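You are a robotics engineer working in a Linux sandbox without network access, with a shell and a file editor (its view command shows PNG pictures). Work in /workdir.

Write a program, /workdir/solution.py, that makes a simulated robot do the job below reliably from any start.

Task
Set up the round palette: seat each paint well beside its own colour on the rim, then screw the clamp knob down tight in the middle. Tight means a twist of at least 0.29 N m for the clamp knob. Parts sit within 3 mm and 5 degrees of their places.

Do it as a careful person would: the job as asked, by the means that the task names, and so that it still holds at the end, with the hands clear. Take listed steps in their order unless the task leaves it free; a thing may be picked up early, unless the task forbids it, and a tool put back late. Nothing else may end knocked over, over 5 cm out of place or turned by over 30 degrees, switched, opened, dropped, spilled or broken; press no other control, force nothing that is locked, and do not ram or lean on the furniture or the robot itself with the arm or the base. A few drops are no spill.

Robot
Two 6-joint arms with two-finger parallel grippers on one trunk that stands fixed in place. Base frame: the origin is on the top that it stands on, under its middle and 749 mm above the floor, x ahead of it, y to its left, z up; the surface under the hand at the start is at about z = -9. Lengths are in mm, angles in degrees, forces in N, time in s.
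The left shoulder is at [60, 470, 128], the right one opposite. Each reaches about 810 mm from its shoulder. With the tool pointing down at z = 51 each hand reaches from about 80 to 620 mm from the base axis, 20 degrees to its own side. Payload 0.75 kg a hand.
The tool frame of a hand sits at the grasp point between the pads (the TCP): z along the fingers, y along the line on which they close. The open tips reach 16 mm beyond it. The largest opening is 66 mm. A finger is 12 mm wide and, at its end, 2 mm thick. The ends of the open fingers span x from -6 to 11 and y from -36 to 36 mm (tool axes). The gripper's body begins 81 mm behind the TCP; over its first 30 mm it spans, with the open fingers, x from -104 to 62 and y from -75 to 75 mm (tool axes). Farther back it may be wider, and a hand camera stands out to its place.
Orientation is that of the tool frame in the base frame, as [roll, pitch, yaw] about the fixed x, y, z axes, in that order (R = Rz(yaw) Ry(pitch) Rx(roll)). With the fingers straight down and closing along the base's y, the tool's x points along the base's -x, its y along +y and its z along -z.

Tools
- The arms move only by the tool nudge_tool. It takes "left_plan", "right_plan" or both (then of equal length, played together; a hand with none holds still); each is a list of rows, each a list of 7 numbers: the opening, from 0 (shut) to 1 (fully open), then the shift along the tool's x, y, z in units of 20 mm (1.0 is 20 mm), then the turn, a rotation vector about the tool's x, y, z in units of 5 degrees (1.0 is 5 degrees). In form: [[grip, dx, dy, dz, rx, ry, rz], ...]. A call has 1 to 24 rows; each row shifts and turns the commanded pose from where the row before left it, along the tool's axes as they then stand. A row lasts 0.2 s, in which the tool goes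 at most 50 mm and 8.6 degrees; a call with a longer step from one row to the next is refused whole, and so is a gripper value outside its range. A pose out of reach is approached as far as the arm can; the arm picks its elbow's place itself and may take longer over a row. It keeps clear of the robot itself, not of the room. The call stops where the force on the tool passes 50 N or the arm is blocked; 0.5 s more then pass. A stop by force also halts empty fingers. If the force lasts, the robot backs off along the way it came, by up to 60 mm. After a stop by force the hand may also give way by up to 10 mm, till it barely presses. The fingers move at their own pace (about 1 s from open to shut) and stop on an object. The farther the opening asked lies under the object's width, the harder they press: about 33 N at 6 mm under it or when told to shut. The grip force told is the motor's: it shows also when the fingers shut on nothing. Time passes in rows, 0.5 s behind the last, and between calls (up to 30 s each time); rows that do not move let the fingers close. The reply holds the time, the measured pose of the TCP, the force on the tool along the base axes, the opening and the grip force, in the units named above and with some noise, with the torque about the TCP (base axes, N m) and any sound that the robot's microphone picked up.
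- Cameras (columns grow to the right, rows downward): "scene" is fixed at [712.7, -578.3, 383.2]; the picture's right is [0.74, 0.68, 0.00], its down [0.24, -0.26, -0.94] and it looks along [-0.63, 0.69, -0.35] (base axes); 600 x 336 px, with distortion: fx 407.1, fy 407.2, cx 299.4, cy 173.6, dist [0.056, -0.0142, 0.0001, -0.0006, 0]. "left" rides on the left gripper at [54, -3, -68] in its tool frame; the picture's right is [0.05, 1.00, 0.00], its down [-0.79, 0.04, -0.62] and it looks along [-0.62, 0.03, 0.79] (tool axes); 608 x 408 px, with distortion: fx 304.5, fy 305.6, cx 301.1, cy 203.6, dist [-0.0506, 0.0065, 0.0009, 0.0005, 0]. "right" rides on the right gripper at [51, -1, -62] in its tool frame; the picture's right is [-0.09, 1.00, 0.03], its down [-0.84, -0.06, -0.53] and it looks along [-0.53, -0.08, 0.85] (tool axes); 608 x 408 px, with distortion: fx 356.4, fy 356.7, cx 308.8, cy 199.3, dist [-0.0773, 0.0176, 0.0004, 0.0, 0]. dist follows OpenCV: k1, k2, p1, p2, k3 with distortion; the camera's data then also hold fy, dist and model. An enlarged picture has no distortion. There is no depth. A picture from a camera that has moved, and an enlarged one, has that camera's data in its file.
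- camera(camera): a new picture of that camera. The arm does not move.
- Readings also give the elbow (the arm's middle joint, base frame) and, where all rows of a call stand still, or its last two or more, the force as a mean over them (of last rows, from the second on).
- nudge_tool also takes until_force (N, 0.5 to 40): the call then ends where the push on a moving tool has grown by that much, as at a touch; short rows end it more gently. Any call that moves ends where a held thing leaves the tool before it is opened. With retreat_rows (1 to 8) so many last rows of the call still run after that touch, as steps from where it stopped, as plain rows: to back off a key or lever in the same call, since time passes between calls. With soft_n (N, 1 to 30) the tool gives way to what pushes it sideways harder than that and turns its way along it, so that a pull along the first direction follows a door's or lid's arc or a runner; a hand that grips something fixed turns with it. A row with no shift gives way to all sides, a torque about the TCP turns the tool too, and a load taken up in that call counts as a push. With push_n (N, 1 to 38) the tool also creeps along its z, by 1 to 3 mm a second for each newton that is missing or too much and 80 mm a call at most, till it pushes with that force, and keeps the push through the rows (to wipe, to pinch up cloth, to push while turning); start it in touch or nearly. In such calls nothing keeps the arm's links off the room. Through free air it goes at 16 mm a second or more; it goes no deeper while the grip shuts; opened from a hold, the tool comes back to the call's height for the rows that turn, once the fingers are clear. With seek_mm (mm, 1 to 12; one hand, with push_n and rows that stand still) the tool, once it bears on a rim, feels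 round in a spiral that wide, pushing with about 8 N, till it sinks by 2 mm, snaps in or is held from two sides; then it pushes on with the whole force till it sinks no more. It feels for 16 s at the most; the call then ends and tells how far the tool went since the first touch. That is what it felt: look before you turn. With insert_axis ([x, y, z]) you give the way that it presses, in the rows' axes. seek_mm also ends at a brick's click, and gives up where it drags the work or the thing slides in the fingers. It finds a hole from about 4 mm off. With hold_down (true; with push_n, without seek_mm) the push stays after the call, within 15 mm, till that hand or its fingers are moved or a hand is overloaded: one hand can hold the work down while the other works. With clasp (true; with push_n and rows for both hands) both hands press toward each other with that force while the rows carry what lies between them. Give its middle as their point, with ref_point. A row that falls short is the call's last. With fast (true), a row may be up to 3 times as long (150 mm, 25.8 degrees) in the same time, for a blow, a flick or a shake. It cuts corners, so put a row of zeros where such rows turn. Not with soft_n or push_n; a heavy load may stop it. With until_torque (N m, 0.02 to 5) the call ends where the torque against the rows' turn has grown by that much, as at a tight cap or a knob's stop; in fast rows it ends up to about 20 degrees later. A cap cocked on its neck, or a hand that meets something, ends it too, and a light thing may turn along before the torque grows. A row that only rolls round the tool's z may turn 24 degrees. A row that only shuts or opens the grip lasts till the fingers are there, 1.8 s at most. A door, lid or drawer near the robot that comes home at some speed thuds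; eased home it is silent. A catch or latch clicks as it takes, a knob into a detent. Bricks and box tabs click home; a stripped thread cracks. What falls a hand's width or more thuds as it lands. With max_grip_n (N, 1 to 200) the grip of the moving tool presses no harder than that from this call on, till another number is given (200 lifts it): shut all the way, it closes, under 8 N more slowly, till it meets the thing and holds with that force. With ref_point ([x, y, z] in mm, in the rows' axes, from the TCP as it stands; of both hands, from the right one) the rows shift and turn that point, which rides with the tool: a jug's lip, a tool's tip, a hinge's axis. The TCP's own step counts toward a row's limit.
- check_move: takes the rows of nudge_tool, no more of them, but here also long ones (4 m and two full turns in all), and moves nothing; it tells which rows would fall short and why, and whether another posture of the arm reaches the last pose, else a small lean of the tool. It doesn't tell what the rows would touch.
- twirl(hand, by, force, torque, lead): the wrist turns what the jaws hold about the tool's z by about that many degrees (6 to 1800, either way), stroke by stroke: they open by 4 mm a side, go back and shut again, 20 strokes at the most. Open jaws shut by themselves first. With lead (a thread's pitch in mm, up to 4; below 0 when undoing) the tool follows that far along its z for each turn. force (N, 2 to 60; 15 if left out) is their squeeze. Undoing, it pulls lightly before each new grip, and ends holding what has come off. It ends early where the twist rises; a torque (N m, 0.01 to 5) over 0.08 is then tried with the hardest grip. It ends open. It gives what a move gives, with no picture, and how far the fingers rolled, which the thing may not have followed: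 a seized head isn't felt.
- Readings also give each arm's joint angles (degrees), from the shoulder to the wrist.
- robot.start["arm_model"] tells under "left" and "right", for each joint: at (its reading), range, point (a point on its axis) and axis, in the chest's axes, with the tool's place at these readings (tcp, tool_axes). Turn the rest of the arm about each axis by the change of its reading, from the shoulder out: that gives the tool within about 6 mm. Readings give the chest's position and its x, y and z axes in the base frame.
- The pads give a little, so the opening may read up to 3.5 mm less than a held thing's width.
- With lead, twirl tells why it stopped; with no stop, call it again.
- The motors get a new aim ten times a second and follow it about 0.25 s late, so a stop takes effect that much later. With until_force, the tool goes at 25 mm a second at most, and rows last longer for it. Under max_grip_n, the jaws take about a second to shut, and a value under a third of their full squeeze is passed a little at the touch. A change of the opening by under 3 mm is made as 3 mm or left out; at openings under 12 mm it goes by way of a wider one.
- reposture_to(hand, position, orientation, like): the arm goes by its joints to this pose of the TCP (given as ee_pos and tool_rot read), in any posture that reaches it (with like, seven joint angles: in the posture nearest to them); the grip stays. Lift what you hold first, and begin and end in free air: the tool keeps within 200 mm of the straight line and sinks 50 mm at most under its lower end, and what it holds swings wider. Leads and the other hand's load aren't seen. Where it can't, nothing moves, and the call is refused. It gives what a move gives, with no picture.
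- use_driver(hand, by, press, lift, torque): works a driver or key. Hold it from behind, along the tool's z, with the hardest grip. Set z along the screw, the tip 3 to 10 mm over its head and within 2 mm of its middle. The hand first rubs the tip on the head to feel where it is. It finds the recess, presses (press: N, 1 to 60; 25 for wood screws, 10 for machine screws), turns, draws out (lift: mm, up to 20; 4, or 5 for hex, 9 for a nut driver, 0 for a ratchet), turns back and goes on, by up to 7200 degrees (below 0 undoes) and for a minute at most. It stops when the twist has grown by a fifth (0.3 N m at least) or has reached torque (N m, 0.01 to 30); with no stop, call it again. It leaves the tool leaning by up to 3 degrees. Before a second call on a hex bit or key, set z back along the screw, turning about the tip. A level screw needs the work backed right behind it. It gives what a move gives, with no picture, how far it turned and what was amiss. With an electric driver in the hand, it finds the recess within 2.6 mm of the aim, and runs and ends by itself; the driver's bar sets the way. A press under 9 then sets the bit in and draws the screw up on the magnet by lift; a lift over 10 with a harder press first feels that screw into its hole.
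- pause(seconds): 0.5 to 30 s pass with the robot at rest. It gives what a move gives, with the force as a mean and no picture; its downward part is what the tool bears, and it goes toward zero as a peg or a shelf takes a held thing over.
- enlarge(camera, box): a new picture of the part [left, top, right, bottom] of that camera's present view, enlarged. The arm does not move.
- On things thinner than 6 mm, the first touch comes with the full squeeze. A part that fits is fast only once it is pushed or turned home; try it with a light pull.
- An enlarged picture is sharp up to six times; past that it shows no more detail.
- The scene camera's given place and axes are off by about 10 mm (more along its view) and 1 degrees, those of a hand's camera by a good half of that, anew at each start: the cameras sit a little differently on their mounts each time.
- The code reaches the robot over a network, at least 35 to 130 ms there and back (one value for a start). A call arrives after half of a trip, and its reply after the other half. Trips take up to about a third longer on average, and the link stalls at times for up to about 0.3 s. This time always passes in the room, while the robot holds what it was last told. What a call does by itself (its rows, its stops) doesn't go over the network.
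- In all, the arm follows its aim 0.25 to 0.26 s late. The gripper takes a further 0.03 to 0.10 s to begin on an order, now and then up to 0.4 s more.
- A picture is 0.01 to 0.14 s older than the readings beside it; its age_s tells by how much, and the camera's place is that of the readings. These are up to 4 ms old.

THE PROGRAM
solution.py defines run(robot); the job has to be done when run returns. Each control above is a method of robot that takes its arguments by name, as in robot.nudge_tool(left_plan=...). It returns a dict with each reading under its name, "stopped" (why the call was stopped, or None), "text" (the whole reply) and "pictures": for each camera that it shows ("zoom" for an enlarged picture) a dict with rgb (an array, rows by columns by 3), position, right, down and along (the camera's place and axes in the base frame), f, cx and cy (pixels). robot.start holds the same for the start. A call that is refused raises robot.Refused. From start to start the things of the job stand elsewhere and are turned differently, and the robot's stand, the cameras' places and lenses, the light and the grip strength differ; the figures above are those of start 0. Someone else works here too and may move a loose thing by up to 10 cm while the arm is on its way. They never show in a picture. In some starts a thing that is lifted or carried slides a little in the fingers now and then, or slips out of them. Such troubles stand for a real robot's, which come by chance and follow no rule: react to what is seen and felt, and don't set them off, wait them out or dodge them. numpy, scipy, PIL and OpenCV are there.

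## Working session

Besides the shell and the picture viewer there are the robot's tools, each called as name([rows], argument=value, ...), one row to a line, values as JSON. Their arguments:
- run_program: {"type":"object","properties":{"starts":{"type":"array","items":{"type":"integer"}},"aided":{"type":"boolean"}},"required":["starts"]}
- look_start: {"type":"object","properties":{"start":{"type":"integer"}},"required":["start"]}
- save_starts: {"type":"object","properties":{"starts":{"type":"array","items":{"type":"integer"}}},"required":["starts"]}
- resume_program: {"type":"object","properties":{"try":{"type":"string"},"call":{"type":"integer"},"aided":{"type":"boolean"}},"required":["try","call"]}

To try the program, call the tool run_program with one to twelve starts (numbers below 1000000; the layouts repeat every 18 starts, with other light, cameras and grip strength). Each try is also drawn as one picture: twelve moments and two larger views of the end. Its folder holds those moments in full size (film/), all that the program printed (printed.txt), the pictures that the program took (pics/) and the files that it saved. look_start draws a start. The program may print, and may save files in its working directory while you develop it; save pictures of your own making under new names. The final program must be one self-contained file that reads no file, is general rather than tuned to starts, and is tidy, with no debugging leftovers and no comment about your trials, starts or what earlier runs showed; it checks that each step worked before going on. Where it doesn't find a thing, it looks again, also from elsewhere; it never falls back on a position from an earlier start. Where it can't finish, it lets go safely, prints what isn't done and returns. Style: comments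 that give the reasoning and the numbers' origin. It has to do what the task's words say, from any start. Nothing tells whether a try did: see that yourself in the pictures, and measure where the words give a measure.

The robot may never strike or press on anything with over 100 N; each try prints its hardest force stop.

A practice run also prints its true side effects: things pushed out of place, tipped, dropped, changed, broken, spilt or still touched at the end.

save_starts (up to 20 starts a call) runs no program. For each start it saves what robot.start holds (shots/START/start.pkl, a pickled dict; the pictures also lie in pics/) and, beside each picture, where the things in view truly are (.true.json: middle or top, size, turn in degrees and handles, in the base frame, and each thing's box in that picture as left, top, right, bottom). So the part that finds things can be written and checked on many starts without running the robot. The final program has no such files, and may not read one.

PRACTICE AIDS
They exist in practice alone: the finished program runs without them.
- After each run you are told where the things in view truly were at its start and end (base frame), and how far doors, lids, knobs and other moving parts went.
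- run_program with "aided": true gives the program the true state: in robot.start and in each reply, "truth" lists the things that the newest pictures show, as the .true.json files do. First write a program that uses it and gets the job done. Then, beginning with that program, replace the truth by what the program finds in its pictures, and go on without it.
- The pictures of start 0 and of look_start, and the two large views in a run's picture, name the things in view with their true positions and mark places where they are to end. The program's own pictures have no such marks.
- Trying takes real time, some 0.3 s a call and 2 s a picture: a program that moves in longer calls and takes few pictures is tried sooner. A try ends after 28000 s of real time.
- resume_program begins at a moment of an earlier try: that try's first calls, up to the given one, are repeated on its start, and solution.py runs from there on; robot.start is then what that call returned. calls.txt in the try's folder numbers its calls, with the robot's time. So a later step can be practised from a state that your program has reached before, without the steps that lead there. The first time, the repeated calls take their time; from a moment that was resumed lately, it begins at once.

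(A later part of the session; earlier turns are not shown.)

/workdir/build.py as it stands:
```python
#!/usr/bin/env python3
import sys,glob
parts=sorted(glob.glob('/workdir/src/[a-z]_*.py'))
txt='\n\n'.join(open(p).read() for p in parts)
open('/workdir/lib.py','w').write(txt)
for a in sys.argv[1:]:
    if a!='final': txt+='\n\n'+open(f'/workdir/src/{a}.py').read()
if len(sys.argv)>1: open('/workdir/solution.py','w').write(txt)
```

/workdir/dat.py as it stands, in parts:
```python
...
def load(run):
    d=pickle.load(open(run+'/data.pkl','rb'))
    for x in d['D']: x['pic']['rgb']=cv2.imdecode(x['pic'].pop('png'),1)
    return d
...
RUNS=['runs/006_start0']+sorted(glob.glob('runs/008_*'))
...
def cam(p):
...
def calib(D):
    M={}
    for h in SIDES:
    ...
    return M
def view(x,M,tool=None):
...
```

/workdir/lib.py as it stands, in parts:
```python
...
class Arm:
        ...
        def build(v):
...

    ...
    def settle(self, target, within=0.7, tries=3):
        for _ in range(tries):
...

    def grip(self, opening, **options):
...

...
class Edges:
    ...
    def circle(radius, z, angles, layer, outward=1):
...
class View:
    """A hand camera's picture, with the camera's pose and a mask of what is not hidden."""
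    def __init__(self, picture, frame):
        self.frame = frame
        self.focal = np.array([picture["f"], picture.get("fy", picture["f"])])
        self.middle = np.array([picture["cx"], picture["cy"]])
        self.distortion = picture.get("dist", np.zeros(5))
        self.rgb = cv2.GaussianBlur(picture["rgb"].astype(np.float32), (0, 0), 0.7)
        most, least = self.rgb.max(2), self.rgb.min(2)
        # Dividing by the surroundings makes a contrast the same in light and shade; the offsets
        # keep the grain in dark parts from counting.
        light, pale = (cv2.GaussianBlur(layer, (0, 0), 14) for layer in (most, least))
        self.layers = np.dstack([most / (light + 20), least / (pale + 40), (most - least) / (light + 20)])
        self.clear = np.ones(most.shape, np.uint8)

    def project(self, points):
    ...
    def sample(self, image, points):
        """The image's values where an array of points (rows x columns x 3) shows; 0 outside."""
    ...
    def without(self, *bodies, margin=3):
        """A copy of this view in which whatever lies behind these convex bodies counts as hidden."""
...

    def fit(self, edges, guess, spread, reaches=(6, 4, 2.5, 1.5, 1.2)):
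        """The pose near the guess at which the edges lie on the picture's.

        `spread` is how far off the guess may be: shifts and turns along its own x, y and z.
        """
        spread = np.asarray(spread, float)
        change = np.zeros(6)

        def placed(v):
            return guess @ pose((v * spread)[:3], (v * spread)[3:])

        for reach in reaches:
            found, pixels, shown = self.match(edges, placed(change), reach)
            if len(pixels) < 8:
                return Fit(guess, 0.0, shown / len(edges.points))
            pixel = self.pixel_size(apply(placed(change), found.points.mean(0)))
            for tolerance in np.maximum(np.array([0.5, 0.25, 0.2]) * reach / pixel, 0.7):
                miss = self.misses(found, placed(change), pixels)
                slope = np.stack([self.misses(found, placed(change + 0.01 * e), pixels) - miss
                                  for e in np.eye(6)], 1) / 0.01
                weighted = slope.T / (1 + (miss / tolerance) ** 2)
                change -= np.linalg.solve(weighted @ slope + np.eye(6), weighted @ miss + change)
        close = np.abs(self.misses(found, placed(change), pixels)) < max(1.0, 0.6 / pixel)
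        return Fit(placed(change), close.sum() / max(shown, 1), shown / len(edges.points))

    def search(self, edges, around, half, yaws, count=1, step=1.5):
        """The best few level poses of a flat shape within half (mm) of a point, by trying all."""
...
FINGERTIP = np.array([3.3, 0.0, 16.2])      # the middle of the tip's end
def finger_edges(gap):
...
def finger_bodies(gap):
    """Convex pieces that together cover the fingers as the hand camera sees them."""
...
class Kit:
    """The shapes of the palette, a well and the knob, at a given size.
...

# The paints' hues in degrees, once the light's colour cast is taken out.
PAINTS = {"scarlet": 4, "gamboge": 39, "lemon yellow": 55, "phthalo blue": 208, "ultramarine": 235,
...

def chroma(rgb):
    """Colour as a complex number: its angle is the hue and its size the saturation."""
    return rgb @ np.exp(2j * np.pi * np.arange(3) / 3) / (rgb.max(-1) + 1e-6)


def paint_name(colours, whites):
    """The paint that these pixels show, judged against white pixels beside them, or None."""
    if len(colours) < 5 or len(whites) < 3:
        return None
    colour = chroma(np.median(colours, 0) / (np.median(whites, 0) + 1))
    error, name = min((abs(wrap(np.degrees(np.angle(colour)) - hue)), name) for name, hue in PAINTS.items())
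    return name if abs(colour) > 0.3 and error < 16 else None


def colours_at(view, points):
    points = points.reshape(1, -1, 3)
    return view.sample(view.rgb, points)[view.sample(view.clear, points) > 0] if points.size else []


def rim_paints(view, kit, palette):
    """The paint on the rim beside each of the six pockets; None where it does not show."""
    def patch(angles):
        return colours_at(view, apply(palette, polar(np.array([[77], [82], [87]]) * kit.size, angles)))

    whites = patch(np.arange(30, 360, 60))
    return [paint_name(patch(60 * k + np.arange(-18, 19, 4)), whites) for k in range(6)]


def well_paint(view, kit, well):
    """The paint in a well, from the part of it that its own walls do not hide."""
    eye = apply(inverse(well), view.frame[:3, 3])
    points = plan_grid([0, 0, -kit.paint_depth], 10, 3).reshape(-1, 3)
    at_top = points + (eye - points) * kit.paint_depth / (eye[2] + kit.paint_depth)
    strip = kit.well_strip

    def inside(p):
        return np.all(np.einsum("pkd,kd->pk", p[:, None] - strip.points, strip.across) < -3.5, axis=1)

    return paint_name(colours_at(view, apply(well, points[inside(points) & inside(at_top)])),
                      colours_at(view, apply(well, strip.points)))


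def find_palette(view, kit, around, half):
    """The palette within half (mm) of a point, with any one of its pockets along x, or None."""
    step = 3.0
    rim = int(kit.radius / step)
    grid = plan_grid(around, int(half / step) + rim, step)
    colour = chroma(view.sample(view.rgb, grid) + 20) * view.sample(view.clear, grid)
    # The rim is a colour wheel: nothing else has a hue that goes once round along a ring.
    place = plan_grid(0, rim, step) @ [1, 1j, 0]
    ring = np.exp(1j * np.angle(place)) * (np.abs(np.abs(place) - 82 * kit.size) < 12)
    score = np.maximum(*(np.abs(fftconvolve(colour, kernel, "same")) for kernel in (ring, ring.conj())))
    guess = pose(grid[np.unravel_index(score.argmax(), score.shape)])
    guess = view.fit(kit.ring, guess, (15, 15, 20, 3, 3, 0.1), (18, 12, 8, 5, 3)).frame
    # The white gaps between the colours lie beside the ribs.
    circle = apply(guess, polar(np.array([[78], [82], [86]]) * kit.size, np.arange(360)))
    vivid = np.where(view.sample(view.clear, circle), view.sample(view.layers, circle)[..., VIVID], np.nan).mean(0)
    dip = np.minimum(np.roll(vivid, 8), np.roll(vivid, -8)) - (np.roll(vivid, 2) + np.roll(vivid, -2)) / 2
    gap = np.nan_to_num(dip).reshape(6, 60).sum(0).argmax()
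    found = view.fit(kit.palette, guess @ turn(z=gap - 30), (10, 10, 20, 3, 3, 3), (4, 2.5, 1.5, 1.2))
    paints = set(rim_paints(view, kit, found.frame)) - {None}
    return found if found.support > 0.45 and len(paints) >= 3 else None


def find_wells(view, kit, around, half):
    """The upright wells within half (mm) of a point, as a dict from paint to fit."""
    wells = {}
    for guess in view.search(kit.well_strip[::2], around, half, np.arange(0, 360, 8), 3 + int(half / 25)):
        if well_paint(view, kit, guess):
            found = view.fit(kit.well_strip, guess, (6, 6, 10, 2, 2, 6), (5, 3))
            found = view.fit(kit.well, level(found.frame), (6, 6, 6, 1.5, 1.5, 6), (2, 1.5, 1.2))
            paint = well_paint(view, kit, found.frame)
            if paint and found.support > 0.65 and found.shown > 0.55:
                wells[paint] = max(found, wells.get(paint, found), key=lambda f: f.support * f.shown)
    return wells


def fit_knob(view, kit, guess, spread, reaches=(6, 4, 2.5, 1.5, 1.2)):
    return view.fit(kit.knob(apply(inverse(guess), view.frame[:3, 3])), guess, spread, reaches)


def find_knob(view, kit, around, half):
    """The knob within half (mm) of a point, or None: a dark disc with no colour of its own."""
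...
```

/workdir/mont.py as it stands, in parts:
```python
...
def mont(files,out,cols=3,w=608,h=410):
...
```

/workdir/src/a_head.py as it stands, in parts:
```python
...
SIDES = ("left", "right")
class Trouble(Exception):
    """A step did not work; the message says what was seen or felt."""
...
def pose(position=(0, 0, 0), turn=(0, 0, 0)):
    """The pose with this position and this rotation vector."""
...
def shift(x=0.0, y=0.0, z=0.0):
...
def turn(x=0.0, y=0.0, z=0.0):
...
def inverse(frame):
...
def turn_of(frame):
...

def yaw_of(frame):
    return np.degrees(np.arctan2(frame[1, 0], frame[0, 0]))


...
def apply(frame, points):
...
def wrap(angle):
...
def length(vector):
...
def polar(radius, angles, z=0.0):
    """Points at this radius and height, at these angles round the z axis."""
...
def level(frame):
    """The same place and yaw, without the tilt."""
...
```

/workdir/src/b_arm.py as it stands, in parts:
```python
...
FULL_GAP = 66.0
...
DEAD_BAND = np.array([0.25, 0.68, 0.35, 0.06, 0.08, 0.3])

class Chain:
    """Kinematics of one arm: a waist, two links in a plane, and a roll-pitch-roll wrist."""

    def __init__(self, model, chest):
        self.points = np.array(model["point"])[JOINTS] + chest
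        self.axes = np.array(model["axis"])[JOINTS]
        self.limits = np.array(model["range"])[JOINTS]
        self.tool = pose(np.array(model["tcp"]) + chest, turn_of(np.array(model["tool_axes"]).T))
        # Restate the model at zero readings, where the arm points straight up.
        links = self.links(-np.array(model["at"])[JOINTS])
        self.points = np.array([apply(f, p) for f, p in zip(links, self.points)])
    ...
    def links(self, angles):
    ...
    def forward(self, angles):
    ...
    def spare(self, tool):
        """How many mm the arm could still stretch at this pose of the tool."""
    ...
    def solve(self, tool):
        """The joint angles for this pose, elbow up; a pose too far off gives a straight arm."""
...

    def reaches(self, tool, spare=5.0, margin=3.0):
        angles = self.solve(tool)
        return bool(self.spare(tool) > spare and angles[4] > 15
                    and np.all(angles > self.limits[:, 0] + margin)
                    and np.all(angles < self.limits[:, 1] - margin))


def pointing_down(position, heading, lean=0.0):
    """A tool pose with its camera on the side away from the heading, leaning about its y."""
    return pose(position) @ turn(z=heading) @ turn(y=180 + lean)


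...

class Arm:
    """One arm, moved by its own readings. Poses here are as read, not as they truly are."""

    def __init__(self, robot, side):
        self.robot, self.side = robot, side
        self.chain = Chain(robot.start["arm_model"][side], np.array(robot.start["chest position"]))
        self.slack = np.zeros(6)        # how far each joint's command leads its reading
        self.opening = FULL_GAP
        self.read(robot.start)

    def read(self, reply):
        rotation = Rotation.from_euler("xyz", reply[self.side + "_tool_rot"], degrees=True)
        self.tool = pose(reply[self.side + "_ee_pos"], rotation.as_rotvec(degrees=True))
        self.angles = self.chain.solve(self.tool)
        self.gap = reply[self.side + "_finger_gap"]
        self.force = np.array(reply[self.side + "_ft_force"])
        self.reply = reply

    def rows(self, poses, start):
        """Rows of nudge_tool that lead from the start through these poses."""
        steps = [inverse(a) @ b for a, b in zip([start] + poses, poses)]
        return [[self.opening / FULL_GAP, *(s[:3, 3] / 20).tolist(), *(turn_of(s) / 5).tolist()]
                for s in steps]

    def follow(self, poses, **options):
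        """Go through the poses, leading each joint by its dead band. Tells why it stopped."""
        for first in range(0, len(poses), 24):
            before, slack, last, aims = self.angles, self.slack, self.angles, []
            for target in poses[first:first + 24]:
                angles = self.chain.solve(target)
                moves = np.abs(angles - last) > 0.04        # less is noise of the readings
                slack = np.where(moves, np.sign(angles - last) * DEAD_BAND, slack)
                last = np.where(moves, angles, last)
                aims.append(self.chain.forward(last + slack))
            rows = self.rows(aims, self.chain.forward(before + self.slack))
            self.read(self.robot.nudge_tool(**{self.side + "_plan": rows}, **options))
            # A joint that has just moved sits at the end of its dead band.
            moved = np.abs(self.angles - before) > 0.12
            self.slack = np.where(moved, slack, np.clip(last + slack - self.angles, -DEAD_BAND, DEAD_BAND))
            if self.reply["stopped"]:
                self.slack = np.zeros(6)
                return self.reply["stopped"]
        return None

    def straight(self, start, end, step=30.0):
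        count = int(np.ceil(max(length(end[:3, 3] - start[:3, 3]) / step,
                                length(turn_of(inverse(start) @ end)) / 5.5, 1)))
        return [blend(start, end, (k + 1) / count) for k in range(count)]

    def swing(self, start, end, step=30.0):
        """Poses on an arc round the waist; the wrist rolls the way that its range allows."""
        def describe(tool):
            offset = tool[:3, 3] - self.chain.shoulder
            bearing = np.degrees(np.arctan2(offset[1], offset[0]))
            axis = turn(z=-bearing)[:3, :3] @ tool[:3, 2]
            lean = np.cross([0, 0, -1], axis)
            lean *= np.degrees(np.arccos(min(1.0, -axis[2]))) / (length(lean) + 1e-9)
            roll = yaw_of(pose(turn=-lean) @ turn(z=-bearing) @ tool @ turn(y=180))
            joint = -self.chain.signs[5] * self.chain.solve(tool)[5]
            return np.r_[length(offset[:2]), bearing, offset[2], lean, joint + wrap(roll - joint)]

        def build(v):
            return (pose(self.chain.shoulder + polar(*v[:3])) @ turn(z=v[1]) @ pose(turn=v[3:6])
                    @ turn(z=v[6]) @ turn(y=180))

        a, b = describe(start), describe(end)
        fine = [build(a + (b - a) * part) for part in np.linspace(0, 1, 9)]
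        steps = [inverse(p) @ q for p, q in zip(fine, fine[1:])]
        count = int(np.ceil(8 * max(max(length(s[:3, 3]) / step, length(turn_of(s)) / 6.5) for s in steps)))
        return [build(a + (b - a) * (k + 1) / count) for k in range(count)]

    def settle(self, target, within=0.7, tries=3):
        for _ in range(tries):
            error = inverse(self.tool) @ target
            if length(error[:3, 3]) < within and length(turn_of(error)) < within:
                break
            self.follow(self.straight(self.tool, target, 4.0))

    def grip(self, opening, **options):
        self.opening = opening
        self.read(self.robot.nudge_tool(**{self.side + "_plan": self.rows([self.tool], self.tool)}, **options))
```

View /tmp/m.png

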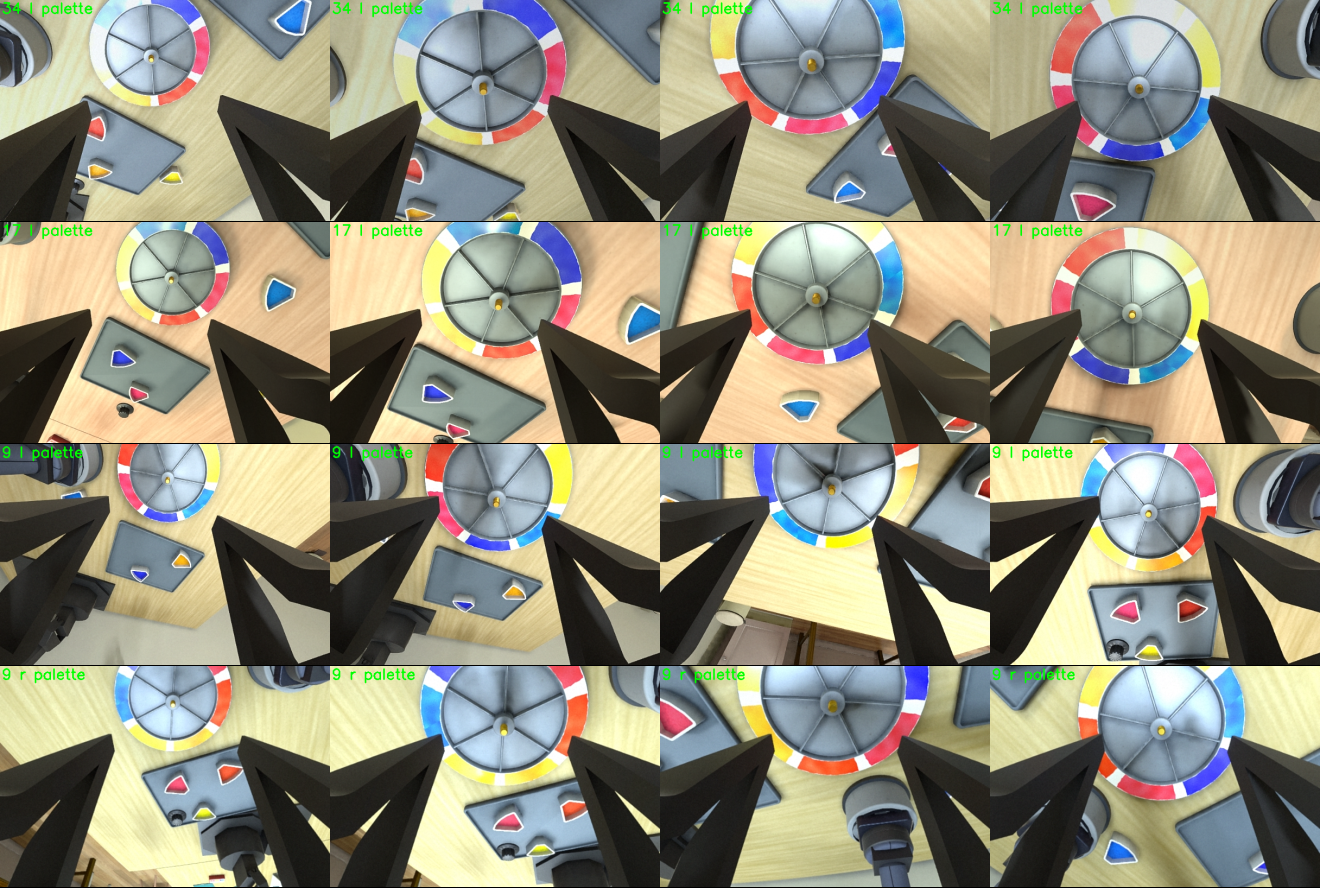

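View /tmp/m2.png

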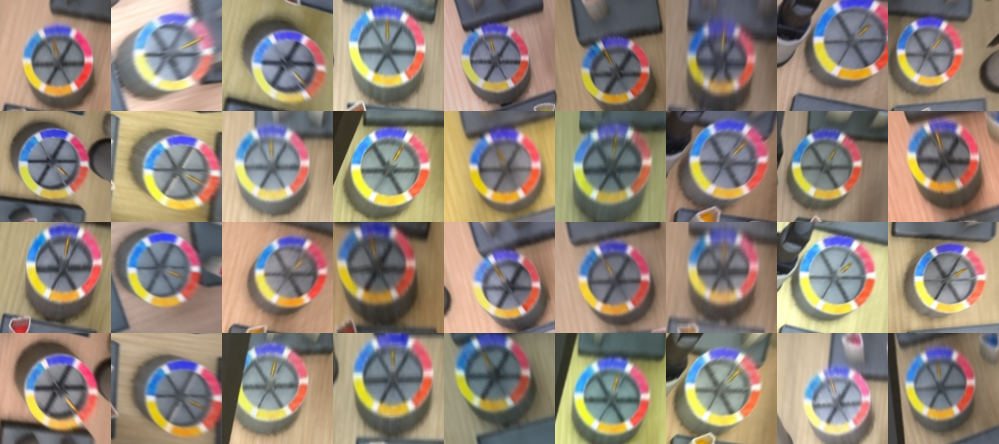

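```bash
cd /workdir && cat > hue3.py <<'E'
from dat import *
O=pickle.load(open('hue.pkl','rb'))
N=['permanent rose','scarlet','gamboge','lemon yellow','phthalo blue','ultramarine']
G={}
for r in RUNS:
    D=load(r)['D'];M=calib(D)
    for x in D:
        if x['tag']=='palette':
            v=view(x,M);f=find_palette(v,Kit(),np.array(x['truth']['round palette']['centre']),100)
            if f: G.setdefault((r[-7:],x['side']),[]).append(np.median(colours_at(v,apply(f.frame,polar(np.c_[[30,45,58]],np.arange(0,360,12)))),0))
def hue(o,m):
    w=[np.ones(3),np.median(o[6],0),np.median(G[o[:2]],0)][m]
    return np.degrees(np.angle(chroma(np.median(o[5],0)/w)))
for m in range(3):
  print('mode',m)
  for n in N:
    H=np.array([hue(o,m) for o in O if o[2]=='well' and o[4]==n]);print(n,np.percentile(H,[0,5,50,95,100]))
  print('margins',[[round(min([hue(o,m) for o in O if o[0]==r and o[2]=='well' and o[4]==N[k+1]],default=np.nan)-max([hue(o,m) for o in O if o[0]==r and o[2]=='well' and o[4]==N[k]],default=np.nan)) for k in (0,2,4)] for r in sorted({o[0] for o in O})])
print({k:np.median(v,0) for k,v in G.items()})
E
python3 hue3.py
```

```text
mode 0
permanent rose [-17.49 -16.67 -12.02  -7.49  -6.76]
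scarlet [ 2.88  2.96  5.22 12.49 12.99]
gamboge [35.06 35.63 40.1  47.34 47.79]
lemon yellow [50.58 51.17 54.59 59.14 62.69]
phthalo blue [-156.25 -154.65 -147.39 -143.1  -142.33]
ultramarine [-123.76 -123.52 -120.71 -117.97  -10.46]
margins [[17, 14, 25], [16, 6, 23], [17, 8, 19], [15, 11, 27], [16, 12, 23], [12, 10, 26], [15, 11, 23], [18, 13, 23], [16, 11, 24]]
mode 1
permanent rose [-17.43 -16.94 -14.65  -8.64  -7.54]
scarlet [ 1.37  2.48  5.4  11.93 13.88]
gamboge [37.4  38.4  41.32 46.1  47.47]
lemon yellow [51.84 53.4  56.16 58.77 59.89]
phthalo blue [-153.02 -149.78 -146.82 -142.94 -141.99]
ultramarine [-123.64 -123.47 -121.11 -118.18  -14.76]
margins [[20, 14, 24], [19, 9, 24], [17, 8, 19], [16, 14, 24], [19, 10, 24], [13, 13, 26], [17, 12, 24], [19, 12, 24], [17, 9, 24]]
mode 2
permanent rose [-13.68 -12.79 -10.24  -6.6   -5.14]
scarlet [ 2.43  2.47  5.42 11.29 12.17]
gamboge [35.15 35.53 37.82 41.53 42.41]
lemon yellow [49.03 49.67 52.36 55.26 56.95]
phthalo blue [-152.1  -151.07 -148.86 -145.44 -144.7 ]
ultramarine [-122.76 -122.56 -120.61 -117.43  -10.54]
margins [[16, 14, 25], [15, 11, 25], [11, 10, 22], [16, 14, 26], [15, 11, 27], [11, 11, 27], [14, 10, 26], [15, 12, 27], [13, 11, 26]]
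{('_start0', 'left'): array([133.01, 140.38, 135.92], dtype=float32), ('_start0', 'right'): array([106.92, 112.87, 110.47], dtype=float32), ('_start1', 'left'): array([151.12, 168.28, 180.54], dtype=float32), ('_start1', 'right'): array([114.23, 115.36, 121.96], dtype=float32), ('start13', 'left'): array([162.42, 155.68, 154.83], dtype=float32), ('start13', 'right'): array([125.25, 130.02, 129.19], dtype=float32), ('start14', 'left'): array([159.47, 163.68, 173.94], dtype=float32), ('start14', 'right'): array([116.56, 114.06, 131.75], dtype=float32), ('start17', 'left'): array([150.66, 162.72, 148.13], dtype=float32), ('start17', 'right'): array([103.49,  98.42, 102.54], dtype=float32), ('start21', 'left'): array([141.61, 139.63, 153.19], dtype=float32), ('start21', 'right'): array([93.34, 96.19, 96.17], dtype=float32), ('start25', 'left'): array([141.08, 142.97, 164.13], dtype=float32), ('start25', 'right'): array([109.17, 113.41, 131.43], dtype=float32), ('start34', 'left'): array([138.57, 152.74, 160.91], dtype=float32), ('start34', 'right'): array([116.37, 128.6 , 127.92], dtype=float32), ('_start9', 'left'): array([148.85, 159.86, 171.92], dtype=float32), ('_start9', 'right'): array([143.23, 165.32, 183.5 ], dtype=float32)}
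```

```bash
cd /workdir
python3 - <<'E'
import pickle,numpy as np,json,glob
np.set_printoptions(suppress=True,linewidth=200,precision=0)
A=[]
for s in range(36):
    d=pickle.load(open(f'shots/{s}/start.pkl','rb'))
    A.append(np.r_[d['left_ee_pos'],d['right_ee_pos'],np.abs(d['left_tool_rot']),np.abs(d['right_tool_rot']),d['pictures']['left']['f'],d['pictures']['right']['f']])
A=np.array(A);print(A.min(0));print(A.max(0))
print(d['arm_model']['left']['range'])
L={}
for s in range(36):
    for f in glob.glob(f'shots/{s}/pics/*.true.json'):
        for t in json.load(open(f))['things']: L.setdefault(s%18,{})[t['name']]=t
pickle.dump(L,open('layouts.pkl','wb'))
print({n for T in L.values() for n in T},[len(T) for T in L.values()])
P=np.array([t['centre'] for T in L.values() for n,t in T.items() if 'paint' in n or 'clamp' in n]);print(P.min(0),P.max(0))
print([(s,[int(c) for c in T['clamp knob']['centre'][:2]]) for s,T in L.items() if 'clamp knob' in T])
E
```

```text
[ 267.   50.  204.  262. -262.  204.  179.    1.  180.  179.    1.  179.  270.  284.]
[439. 316. 333. 381. -26. 284. 180.   1. 180. 179.   1. 180. 379. 356.]
[[-175.0, 175.0], [-104.0, 70.0], [0.0, 0.0], [2.0, 178.0], [-175.0, 175.0], [-105.0, 126.0], [-175.0, 175.0]]
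{'clamp knob', 'scarlet paint well', 'lemon yellow paint well', 'permanent rose paint well', 'well tray', 'phthalo blue paint well', 'knob tray', 'gamboge paint well', 'round palette', 'ultramarine paint well'} [10, 10, 10, 10, 10, 10, 10, 10, 10, 10, 10, 10, 10, 10, 10, 10, 10, 10]
[  16. -396.    1.] [588. 355.  17.]
[(0, [224, -239]), (1, [163, -362]), (2, [87, -287]), (3, [198, -274]), (4, [181, -329]), (5, [226, -289]), (6, [251, -361]), (7, [132, -246]), (8, [251, 324]), (9, [219, 340]), (10, [102, -206]), (11, [161, -244]), (12, [269, -292]), (13, [276, -396]), (14, [244, -355]), (15, [72, -288]), (16, [124, -322]), (17, [372, -334])]
```

```bash
cd /workdir && python3 - <<'E'
import re
s=open('src/b_arm.py').read()
a=s.index('    def reaches(self, tool, spare');b=s.index('def pointing_down')
s=s[:a].rstrip()+'\n\n\n'+s[b:]
a=s.index('class Arm:');b=s.index('    def straight(')
s=s[:a]+'''class Arm:
    """One arm. Its poses and angles are the readings, corrected by the joints' zero errors."""

    def __init__(self, robot, side):
        self.robot, self.side = robot, side
        self.outward = 1 if side == "left" else -1
        self.chain = Chain(robot.start["arm_model"][side], np.array(robot.start["chest position"]))
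        self.offsets = np.zeros(6)      # true angle less reading, found by the camera
        self.slack = np.zeros(6)        # how far each joint's command leads its reading
        self.opening = FULL_GAP
        self.read(robot.start)

    @property
    def angles(self):
        return self.readings + self.offsets

    @property
    def tool(self):
        return self.chain.forward(self.angles)

    def read(self, reply):
        rotation = Rotation.from_euler("xyz", reply[self.side + "_tool_rot"], degrees=True)
        self.readings = self.chain.solve(pose(reply[self.side + "_ee_pos"], rotation.as_rotvec(degrees=True)))
        self.gap = reply[self.side + "_finger_gap"]
        self.force = np.array(reply[self.side + "_ft_force"])
        self.reply = reply

    def bearing(self, point):
        offset = point - self.chain.shoulder
        return np.degrees(np.arctan2(offset[1], offset[0]))

    def station(self, radius, inward, z, twist=0.0, lean=0.0):
        """A pose this far from the shoulder, swung this many degrees from ahead to the middle."""
        bearing = -self.outward * inward
        return pointing_down(self.chain.shoulder * [1, 1, 0] + polar(radius, bearing, z),
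                             bearing - self.outward * twist, lean)

    def reaches(self, tool, margin=1.0):
        """Whether the pose is in reach and inside the work space, with a margin for corrections."""
        angles = self.chain.solve(tool)
        elbow = apply(self.chain.links(angles)[1], self.chain.shoulder + self.chain.upper * [0, 0, 1])
        body = np.r_[apply(tool, GRIPPER), [elbow]]
        room = np.minimum(angles - self.offsets - self.chain.limits[:, 0],
                          self.chain.limits[:, 1] - angles + self.offsets)
        return bool(self.chain.spare(tool) > 2 + 8 * margin and angles[4] > 15 and room.min() > 1 + 4 * margin
                    and np.all(np.abs(body[:, :2]) < WORK_SPACE - 8 * margin))

    def plan(self, start, aims):
        """The rows that lead from one set of joint angles through the others."""
        poses = [self.chain.forward(angles - self.offsets) for angles in [start] + aims]
        steps = [inverse(a) @ b for a, b in zip(poses, poses[1:])]
        return {self.side + "_plan": [[self.opening / FULL_GAP, *(s[:3, 3] / 20).tolist(), *(turn_of(s) / 5).tolist()]
                                      for s in steps]}

    def allows(self, poses):
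        """Whether the robot finds this way in reach and clear of itself."""
        some = poses[::-(1 + len(poses) // 24)][::-1]
        reply = self.robot.check_move(**self.plan(self.angles + self.slack, [self.chain.solve(p) for p in some]))
        return "every row is in reach" in reply["text"]

    def follow(self, poses, **options):
        """Go through the poses, leading each joint by its dead band. Tells why it stopped."""
        for first in range(0, len(poses), 24):
            before, slack, last, aims = self.angles, self.slack, self.angles, []
            for target in poses[first:first + 24]:
                angles = self.chain.solve(target)
                moves = np.abs(angles - last) > 0.04        # less is noise of the readings
                slack = np.where(moves, np.sign(angles - last) * DEAD_BAND, slack)
                last = np.where(moves, angles, last)
                aims.append(last + slack)
            self.read(self.robot.nudge_tool(**self.plan(before + self.slack, aims), **options))
            # A joint that has just moved sits at the end of its dead band.
            moved = np.abs(self.angles - before) > 0.12
            self.slack = np.where(moved, slack, np.clip(aims[-1] - self.angles, -DEAD_BAND, DEAD_BAND))
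            if self.reply["stopped"]:
                self.slack = np.zeros(6)
                return self.reply["stopped"]
        return None

'''+s[b:]
s=s.replace('''**{self.side + "_plan": self.rows([self.tool], self.tool)}''','**self.plan(self.angles, [self.angles])')
s=s.replace('''

class Chain:''','''GRIPPER = np.array(list(itertools.product((-104, 62), (-75, 75), (-81, -111))))     # its body's corners
# Walls may stand just past the table's far edge and just outside the arms' feet (|x|, |y|).
WORK_SPACE = np.array([655.0, 580.0])


class Chain:''')
s=s.replace("0.3])GRIPPER","0.3])\nGRIPPER")
open('src/b_arm.py','w').write(s)
E
sed -n 1,20p src/b_arm.py; ./build.py; cat > cover.py <<'E'
from dat import *
class R: start=pickle.load(open('shots/0/start.pkl','rb'))
a=Arm(R,'right');p=dict(R.start['pictures']['right']);M=inverse(a.tool)@cam(p);p['f']=p['fy']=380
M=pointing_down([0,0,0],0)@np.eye(4);M=np.eye(4);M[:3,3]=[52,0,-65];M[:3,:3]=np.array([[0,1,0],[-.82,0,-.57],[-.57,0,.82]]).T
g=np.stack(np.meshgrid(np.arange(-40,640,10),np.arange(-520,530,10),[15.],indexing='ij'),-1)[:,:,0]
roi=(length(g[...,:2])>85)&(length(np.abs(g[...,:2])-[60,470])>140)&(length(np.abs(g[...,:2])-[60,470])<700)&(np.abs(g[...,1])<470)
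def cov(s):
    t=a.station(*s)
    if not a.reaches(t): return None
    v=View(p,t@M).without(*[apply(t,b) for b in finger_bodies(66)])
    c=np.all([v.sample(v.clear,g+o)>0 for o in polar(38,range(0,360,45))],0)
    d=v.frame[:3,3]-g
    return c&(length(d)<560)&(d[...,2]/length(d)>0.6)
C={s:cov(s) for s in itertools.product((220,260,320,380,440),range(0,95,15),(260,320),(-150,-120,-90,-45,0,45,90,120,150),(0,12,24))}
C={s:c for s,c in C.items() if c is not None and length(apply(a.station(*s),GRIPPER)[:,:2]).min()>110};print(len(C))
tot=np.zeros(roi.shape)
for k in range(8):
    need=roi&(tot<(1 if k<4 else 2))
    s=max(C,key=lambda s:((C[s]|C[s][:,::-1])&need).sum()*(1-abs(s[3])/1500));c=C.pop(s);tot+=c;tot+=c[:,::-1]
    print(s,((tot>0)&roi).sum()/roi.sum(),((tot>1)&roi).sum()/roi.sum())
    if k==3: cv2.imwrite('/tmp/m.png',cv2.resize(np.dstack([tot*60,tot*60,roi*120]).clip(0,255).astype(np.uint8)[::-1,::-1],None,fx=4,fy=4,interpolation=0))
E
python3 cover.py
```

```text
# ------------------------------------------------------------------------------------------
# The arms
# ------------------------------------------------------------------------------------------

JOINTS = [0, 1, 3, 4, 5, 6]     # the third of the seven readings is a dummy
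FULL_GAP = 66.0
# Friction lets each joint trail its command by about this many degrees, either way
# (half the motion that the joint readings lose when a joint reverses).
DEAD_BAND = np.array([0.25, 0.68, 0.35, 0.06, 0.08, 0.3])
GRIPPER = np.array(list(itertools.product((-104, 62), (-75, 75), (-81, -111))))     # its body's corners
# Walls may stand just past the table's far edge and just outside the arms' feet (|x|, |y|).
WORK_SPACE = np.array([655.0, 580.0])


class Chain:
    """Kinematics of one arm: a waist, two links in a plane, and a roll-pitch-roll wrist."""

    def __init__(self, model, chest):
        self.points = np.array(model["point"])[JOINTS] + chest
        self.axes = np.array(model["axis"])[JOINTS]
1217
(220, 30, 320, 45, 12) 0.47190605239385724 0.008310749774164409
(380, 15, 320, 45, 12) 0.7299006323396567 0.15429087624209575
(380, 45, 320, 120, 12) 0.9233965672990063 0.34200542005420054
(220, 15, 320, 0, 12) 0.974706413730804 0.5371273712737127
(260, 30, 320, 120, 12) 0.9895212285456187 0.7615176151761518
(320, 45, 320, -45, 12) 0.9906052393857272 0.8970189701897019
(320, 45, 320, 0, 0) 0.9947606142728094 0.9528455284552846
(260, 45, 320, -120, 24) 0.9947606142728094 0.9774164408310749
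```

```bash
cd /workdir && cat > build.py <<'E'
#!/usr/bin/env python3
"""./build.py -> lib.py ; ./build.py dev -> solution.py with #D lines ; ./build.py final -> stripped ; ./build.py exp_x -> dev + src/exp_x.py"""
import sys,glob
parts=sorted(glob.glob('/workdir/src/[a-z]_*.py'))
txt='\n\n'.join(open(p).read() for p in parts)
open('/workdir/lib.py','w').write(txt)
for a in sys.argv[1:]:
    if a=='final': txt=''.join(l for l in txt.splitlines(True) if not l.rstrip().endswith('#D'))
    else: txt+='\n\n'+open(f'/workdir/src/{a}.py').read()
if len(sys.argv)>1: open('/workdir/solution.py','w').write(txt)
E
cat > src/dev.py <<'E'
np.set_printoptions(suppress=True,linewidth=220,precision=1,floatmode='fixed')
import pickle
SHOTS=[]
def six(T): return np.r_[T[:3,3],turn_of(T)]
def note(*a):
    print(f'[{len(SHOTS)-1}]',*[('%.2f'%x if isinstance(x,(float,np.floating)) else six(x) if getattr(x,'shape',0)==(4,4) else x) for x in a])
MARKS=[]
def mark(view,edges,fit):
    MARKS.append((getattr(view,'index',-1),view.project(apply(fit.frame,edges.points)).astype(np.float32)))
_run=run
def run(robot):
    try: _run(robot)
    finally: pickle.dump(dict(shots=SHOTS,marks=MARKS),open('dbg.pkl','wb'))
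E
python3 - <<'E'
s=open('/workdir/src/e_find.py').read()
a=s.index('# The paints');b=s.index('def chroma')
s=s[:a]+'''# The paints in the order of the colour wheel, with their hues in degrees.
PAINTS = ("scarlet", "gamboge", "lemon yellow", "phthalo blue", "ultramarine", "permanent rose")
HUES = np.array([6, 41, 56, 213, 239, 346])


'''+s[b:]
a=s.index('def paint_name');b=s.index('def colours_at')
s=s[:a]+'''def tint(colours, whites):
    """The chroma of these pixels, judged against white ones beside them; 0 if too few show."""
    if len(colours) < 5 or len(whites) < 3:
        return 0j
    return chroma(np.median(colours, 0) / (np.median(whites, 0) + 1))


def hue_errors(colour):
    """How many degrees this chroma's hue lies from each of the paints'."""
    return np.abs(wrap(np.degrees(np.angle(colour)) - HUES))


'''+s[b:]
s=s.replace('''def rim_paints(view, kit, palette):
    """The paint on the rim beside each of the six pockets; None where it does not show."""''','''def rim_tints(view, kit, palette):
    """The chroma of the rim beside each of the six pockets."""''')
s=s.replace("return [paint_name(patch(60 * k + np.arange(-18, 19, 4)), whites) for k in range(6)]","return np.array([tint(patch(60 * k + np.arange(-18, 19, 4)), whites) for k in range(6)])")
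s=s.replace('''def well_paint(view, kit, well):
    """The paint in a well,''','''def well_tint(view, kit, well):
    """The chroma of a well's paint,''')
s=s.replace('''    return paint_name(colours_at(view, apply(well, points[inside(points) & inside(at_top)])),
                      colours_at''','''    return tint(colours_at(view, apply(well, points[inside(points) & inside(at_top)])),
                colours_at''')
s=s.replace('''    paints = set(rim_paints(view, kit, found.frame)) - {None}
''','''    paints = {hue_errors(c).argmin() for c in rim_tints(view, kit, found.frame) if abs(c) > 0.3}
''')
a=s.index('def find_wells');b=s.index('def fit_knob')
s=s[:a]+'''def fit_well(view, kit, guess, spread):
    """First the walls as strips, which cannot slip to a wrong edge; then their two edges."""
    rough = view.fit(kit.well_strip, guess, spread, (6, 4, 3))
    return view.fit(kit.well, guess, spread, (2, 1.5, 1.2), rough.frame)


def find_wells(view, kit, around, half):
    """The upright wells within half (mm) of a point, each as a fit and the chroma of its paint."""
    def paint_in(well):
        colour = well_tint(view, kit, well)
        return colour if abs(colour) > 0.3 and hue_errors(colour).min() < 16 else None

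    wells = []
    for guess in view.search(kit.well_strip[::2], around, half, np.arange(0, 360, 8), 3 + int(half / 25)):
        if paint_in(guess):
            found = fit_well(view, kit, guess, (8, 8, 6, 1.5, 1.5, 6))
            if found.support > 0.62 and found.shown > 0.55 and paint_in(found.frame):
                wells.append((found, paint_in(found.frame)))
    return distinct(wells)


def distinct(wells):
    """Of several sightings of one well, the best. Two wells' middles are 40 mm apart or more."""
    kept = []
    for found, colour in sorted(wells, key=lambda w: -w[0].support * w[0].shown):
        if all(length(found.frame[:2, 3] - other.frame[:2, 3]) > 32 for other, _ in kept):
            kept.append((found, colour))
    return kept


'''+s[b:]
open('/workdir/src/e_find.py','w').write(s)
s=open('/workdir/src/c_view.py').read()
s=s.replace("def fit(self, edges, guess, spread, reaches=(6, 4, 2.5, 1.5, 1.2)):","def fit(self, edges, guess, spread, reaches=(6, 4, 2.5, 1.5, 1.2), begin=None):")
s=s.replace("        change = np.zeros(6)\n","        change = np.zeros(6) if begin is None else parts_of(inverse(guess) @ begin) / spread\n")
open('/workdir/src/c_view.py','w').write(s)
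s=open('/workdir/src/a_head.py').read()
s=s.replace('''def yaw_of''','''def parts_of(frame):
    return np.r_[frame[:3, 3], turn_of(frame)]


def yaw_of''')
open('/workdir/src/a_head.py','w').write(s)
E
cat > src/f_hand.py <<'E'
# ------------------------------------------------------------------------------------------
# A hand with its camera
# ------------------------------------------------------------------------------------------

Shot = collections.namedtuple("Shot", "hand picture readings gap")


def camera_pose(picture):
    axes = np.array([picture["right"], picture["down"], picture["along"]]).T
    return pose(picture["position"], turn_of(axes))


class Hand(Arm):
    def __init__(self, robot, side):
        super().__init__(robot, side)
        self.given_mount = self.mount = inverse(self.tool) @ camera_pose(robot.start["pictures"][side])
        self.cruise = 150.0     # the least height at which the tool travels; lowered once the table is known

    def shoot(self):
        picture = self.robot.camera(camera=self.side)["pictures"][self.side]
        # The arm creeps a little after a move; the camera's given place tells where it is by now.
        self.readings = self.chain.solve(camera_pose(picture) @ inverse(self.given_mount))
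        picture["index"] = len(SHOTS); SHOTS.append(dict(side=self.side, readings=self.readings, gap=self.gap, tool=self.tool, mount=self.mount, png=cv2.imencode(".png", picture["rgb"])[1], pic={k: v for k, v in picture.items() if k != "rgb"}))  #D
        return Shot(self, picture, self.readings, self.gap)

    def view(self, shot):
        tool = self.chain.forward(shot.readings + self.offsets)
        View.index = shot.picture["index"]  #D
        return View(shot.picture, tool @ self.mount).without(*(apply(tool, b) for b in finger_bodies(shot.gap)))

    def look(self):
        return self.view(self.shoot())

    def find_mount(self):
        """Measure where the camera really sits, from how it sees the fingers."""
        view = View(self.shoot().picture, self.given_mount)
        found = view.fit(finger_edges(self.gap), np.eye(4), (6, 6, 6, 0.3, 0.3, 0.3), (20, 14, 8, 4, 2, 1))
        self.mount = inverse(found.frame) @ self.given_mount
        note("mount", self.side, found.frame, found.support)  #D
        return found.support > 0.85

    def route(self, target):
        """A way to the target that passes over everything on the table, or None."""
        start = self.tool
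        first, last = (shift(z=max(0, self.cruise - p[2, 3])) @ p for p in (start, target))
        for stops in ([first, last], [first, self.station(300, 45, max(first[2, 3], last[2, 3])), last]):
            poses = (self.straight(start, first) + sum(map(self.swing, stops, stops[1:]), [])
                     + self.straight(last, target, 20))
            if self.allows(poses):
                return poses
        return None

    def travel(self, target):
        poses = self.route(target)
        stopped = self.follow(poses) if poses else "no clear way"
        if stopped:
            raise Trouble(f"the {self.side} arm did not get to {target[:3, 3].round()}: {stopped}")

    def move(self, target, step=10.0):
        stopped = self.follow(self.straight(self.tool, target, step))
        if stopped:
            raise Trouble(f"the {self.side} arm was stopped: {stopped}")

    def park(self):
        """Out of the other arm's way, on this arm's own side."""
        home = self.station(260, 10, 250)
        if length(self.tool[:3, 3] - home[:3, 3]) > 30:
            self.travel(home)


def calibrate(hands, sightings):
    """Find the joints' zero errors and the kit's size from fits of a 190 mm palette to several shots.

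    With the right values, every shot shows the palette level and in one place. Gives its pose, its
    size, and the scatter that is left as a multiple of the fits' own.
    """
    def seen(shot, in_camera, v):
        scaled = pose(in_camera[:3, 3] * v[12], turn_of(in_camera))
        offsets = v[:12].reshape(2, 6)[hands.index(shot.hand)]
        return shot.hand.chain.forward(shot.readings + offsets) @ shot.hand.mount @ scaled

    def errors(v):
        out = [v[:12] / np.tile([1, 0.6, 0.6, 2.7, 1.3, 2.4], 2)]      # the wrist's zeros are the least sure
        for shot, in_camera in sightings:
            error = inverse(pose(v[13:16], (0, 0, v[16]))) @ seen(shot, in_camera, v)
            error = error @ turn(z=-60 * round(yaw_of(error) / 60))     # the pockets are all alike
            out.append(parts_of(error) / [0.5, 0.5, length(in_camera[:3, 3]) / 200, 0.35, 0.35, 0.35])
        return np.concatenate(out)

    start = np.r_[np.zeros(12), 1.0]
    first = seen(*sightings[0], start)
    best = least_squares(errors, np.r_[start, first[:3, 3], yaw_of(first)], x_scale="jac")
    for hand, offsets in zip(hands, best.x[:12].reshape(2, 6)):
        hand.offsets = offsets
    return pose(best.x[13:16], (0, 0, best.x[16])), best.x[12], np.std(best.fun[12:])
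E
cat > src/g_job.py <<'E'
# ------------------------------------------------------------------------------------------
# The job
# ------------------------------------------------------------------------------------------

SURVEY = [(230, 15, 0), (230, 30, 45), (380, 15, 45), (380, 45, 120), (340, 72, 0)]


class Job:
    def __init__(self, robot):
        self.robot = robot
        self.hands = [Hand(robot, side) for side in SIDES]
        self.kit = Kit()
        self.palette = None
        self.shots = []
        self.seated = set()

    def survey(self):
        for hand in self.hands:
            hand.park()
        sightings = []
        for hand in self.hands:
            hand.find_mount()
            for radius, inward, twist in SURVEY:
                hand.travel(hand.station(radius, inward, 300, twist, 12))
                self.shots.append(hand.shoot())
            found = find_palette(hand.view(self.shots[-1]), Kit(), [250, 0, 18], 250)
            for back, z, twist in ((30, 200, 0), (0, 110, 90), (0, 70, -20), (0, 110, -90)):
                middle = found.frame[:3, 3] * [1, 1, 0] + [0, 0, 18]
                bearing = hand.bearing(middle)
                for more in range(0, 100, 10):
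                    target = pointing_down(middle + polar(-back - more, bearing, z), bearing + twist)
                    if hand.reaches(target):
                        break
                hand.travel(target)
                shot = hand.shoot()
                view = hand.view(shot)
                again = find_palette(view, Kit(), middle, 130)
                if again:
                    mark(view, Kit().palette, again)  #D
                    sightings.append((shot, inverse(view.frame) @ again.frame))
                    found = again
            hand.park()
        self.palette, size, scatter = calibrate(self.hands, sightings)
        note("calibrated", len(sightings), self.palette, size * 190, scatter, self.hands[0].offsets, self.hands[1].offsets)  #D
        kit = self.kit = Kit(size)
        self.table = self.palette[2, 3] - kit.rim_height
        for hand in self.hands:
            hand.cruise = self.palette[2, 3] + kit.stud_top + 46
        tints = sum(rim_tints(s.hand.view(s), kit, self.palette) for s, _ in sightings)
        wheels = [(first + way * np.arange(6)) % 6 for first in range(6) for way in (1, -1)]
        self.pockets = min(wheels, key=lambda w: sum(hue_errors(tints[k])[paint] for paint, k in enumerate(w)))
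        wells, knobs = [], []
        for shot in self.shots:
            view = shot.hand.view(shot)
            aim = view.frame[:3, 3] - view.frame[:3, 2] * (view.frame[2, 3] - self.table - 3) / view.frame[2, 2]
            wells += find_wells(view, kit, aim + [0, 0, kit.well_height], 330)
            knobs.append(find_knob(view, kit, aim, 330))
        wells = distinct(wells)
        rows, paints = linear_sum_assignment(np.array([hue_errors(c) for _, c in wells]) ** 2)
        self.wells = {paint: level(wells[row][0].frame) for row, paint in zip(rows, paints)}
        self.knob = max(filter(None, knobs), key=lambda f: f.support * f.shown).frame
        for p, w in self.wells.items(): note(PAINTS[p], w)  #D
        note("knob", self.knob, len(wells), self.pockets)  #D

    def grasp(self, flip, lean):
        depth = self.kit.paint_depth - 2 - 5.2 * abs(np.sin(np.radians(lean)))
        return pointing_down(self.kit.corners[3] - [0, 0, depth], 90 + flip, lean) @ pose(-FINGERTIP)

    def seat_of(self, paint):
        return self.palette @ self.kit.seat(self.pockets[paint])

    def see_palette(self, view, *hidden):
        bodies = [apply(self.seat_of(p), self.kit.well_body) for p in self.seated]
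        found = view.without(*bodies, *hidden).fit(self.kit.palette, level(self.palette), (4, 4, 2, 0.7, 0.7, 2))
        mark(view, self.kit.palette, found); note("  palette", inverse(level(self.palette)) @ found.frame, found.support, found.shown)  #D
        self.palette = found.frame

    def see_held(self, hand, held):
        view = hand.look()
        found = fit_well(view, self.kit, hand.tool @ held, (3, 3, 3, 4, 4, 4))
        mark(view, self.kit.well, found); note("  held", inverse(hand.tool @ held) @ found.frame, found.support, found.shown, hand.gap, hand.force)  #D
        return view, found

    def do_well(self, paint):
        kit = self.kit
        well, seat = self.wells[paint], self.seat_of(paint)
        ways = [(hand, self.grasp(flip, lean), lean) for hand in self.hands for flip in (0, 180) for lean in (0, 12, -12, 22, -22)]
        ways = [w for w in ways if all(w[0].reaches(shift(z=z) @ p @ w[1]) for p in (well, seat) for z in (0, 60))]
        if not ways:
            note("no way", PAINTS[paint])
            return
        hand, grasp, lean = min(ways, key=lambda w: 10 * abs(w[2]) + max(abs(w[0].chain.solve(p @ w[1])[5]) for p in (well, seat)))
        note("==", PAINTS[paint], hand.side, lean)
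        self.hands[1 - self.hands.index(hand)].park()
        hand.opening = 22
        hand.travel(shift(z=60) @ well @ grasp)
        view = hand.look()
        well = level(min(find_wells(view, kit, well[:3, 3], 130), key=lambda w: hue_errors(w[1])[paint])[0].frame)
        hand.move(shift(z=20) @ well @ grasp)
        view = hand.look()
        found = fit_well(view, kit, well, (4, 4, 3, 1, 1, 3))
        mark(view, kit.well, found); note("  well", inverse(well) @ found.frame, found.support, found.shown, found.frame[2, 3] - self.table - kit.well_height)  #D
        well = found.frame
        hand.move(well @ grasp, 5)
        hand.settle(well @ grasp)
        note("  at", inverse(well) @ hand.tool @ inverse(grasp), hand.force)
        hand.grip(0)
        hand.move(shift(z=25) @ hand.tool, 6)
        view, found = self.see_held(hand, inverse(grasp))
        held = inverse(hand.tool) @ found.frame
        hand.travel(shift(z=kit.well_height + 12) @ seat @ inverse(held))
        for z in (kit.pocket_depth + 3, -1, None):
            view, found = self.see_held(hand, held)
            held = inverse(hand.tool) @ found.frame
            self.see_palette(view, apply(found.frame, kit.well_body))
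            note("  OFF", inverse(self.seat_of(paint)) @ found.frame)
            if z is not None:
                target = self.seat_of(paint) @ shift(z=z) @ inverse(held)
                hand.move(target, 4)
                if z > 0:
                    hand.settle(target, 0.5)
        hand.grip(16)
        hand.move(shift(z=22) @ hand.tool, 6)
        view = hand.look()
        found = fit_well(view, kit, self.seat_of(paint), (3, 3, 4, 5, 5, 4))
        self.seated.add(paint)
        self.see_palette(view)
        mark(view, kit.well, found); note("  END", inverse(self.seat_of(paint)) @ found.frame, found.support)


def run(robot):
    job = Job(robot)
    job.survey()
    for paint in range(6):
        job.do_well(paint)
    for hand in job.hands:
        hand.park()
E
sed -i 's/        View.index = shot.picture\["index"\]  #D//' src/f_hand.py
python3 - <<'E'
s=open('/workdir/src/f_hand.py').read().replace("self.offsets)\n\n        return View","self.offsets)\n        return View");open('/workdir/src/f_hand.py','w').write(s)
s=open('/workdir/src/c_view.py').read().replace("        self.frame = frame\n","        self.frame = frame\n        self.index = picture.get(\"index\", -1)  #D\n");open('/workdir/src/c_view.py','w').write(s)
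E
cat > show.py <<'E'
#!/usr/bin/env python3
"""show.py run cols width idx... -> /tmp/m.png with marks"""
import sys,pickle,cv2,numpy as np,glob,mont
r=sorted(glob.glob('runs/*'+sys.argv[1]))[-1];d=pickle.load(open(r+'/dbg.pkl','rb'));cols,w=int(sys.argv[2]),int(sys.argv[3])
I=[]
for a in sys.argv[4:]:
    I+=list(range(int(a.split('-')[0]),int(a.split('-')[-1])+1))
L=[]
for i in I:
    if i>=len(d['shots']): break
    im=cv2.imdecode(d['shots'][i]['png'],1)[...,::-1].copy()
    for k,P in d['marks']:
        if k==i:
            for u in P: cv2.circle(im,tuple(np.round(u*8).astype(int)),7,(0,255,0),-1,cv2.LINE_AA,3)
    cv2.putText(im,f"{i} {d['shots'][i]['side'][0]}",(3,400),0,1.1,(0,255,255),2);L.append(im)
mont.mont(L,'/tmp/m.png',cols,w,w*408//608)
E
chmod +x show.py; ./build.py dev; python3 -c "import solution"
```

```text
(no output)
```

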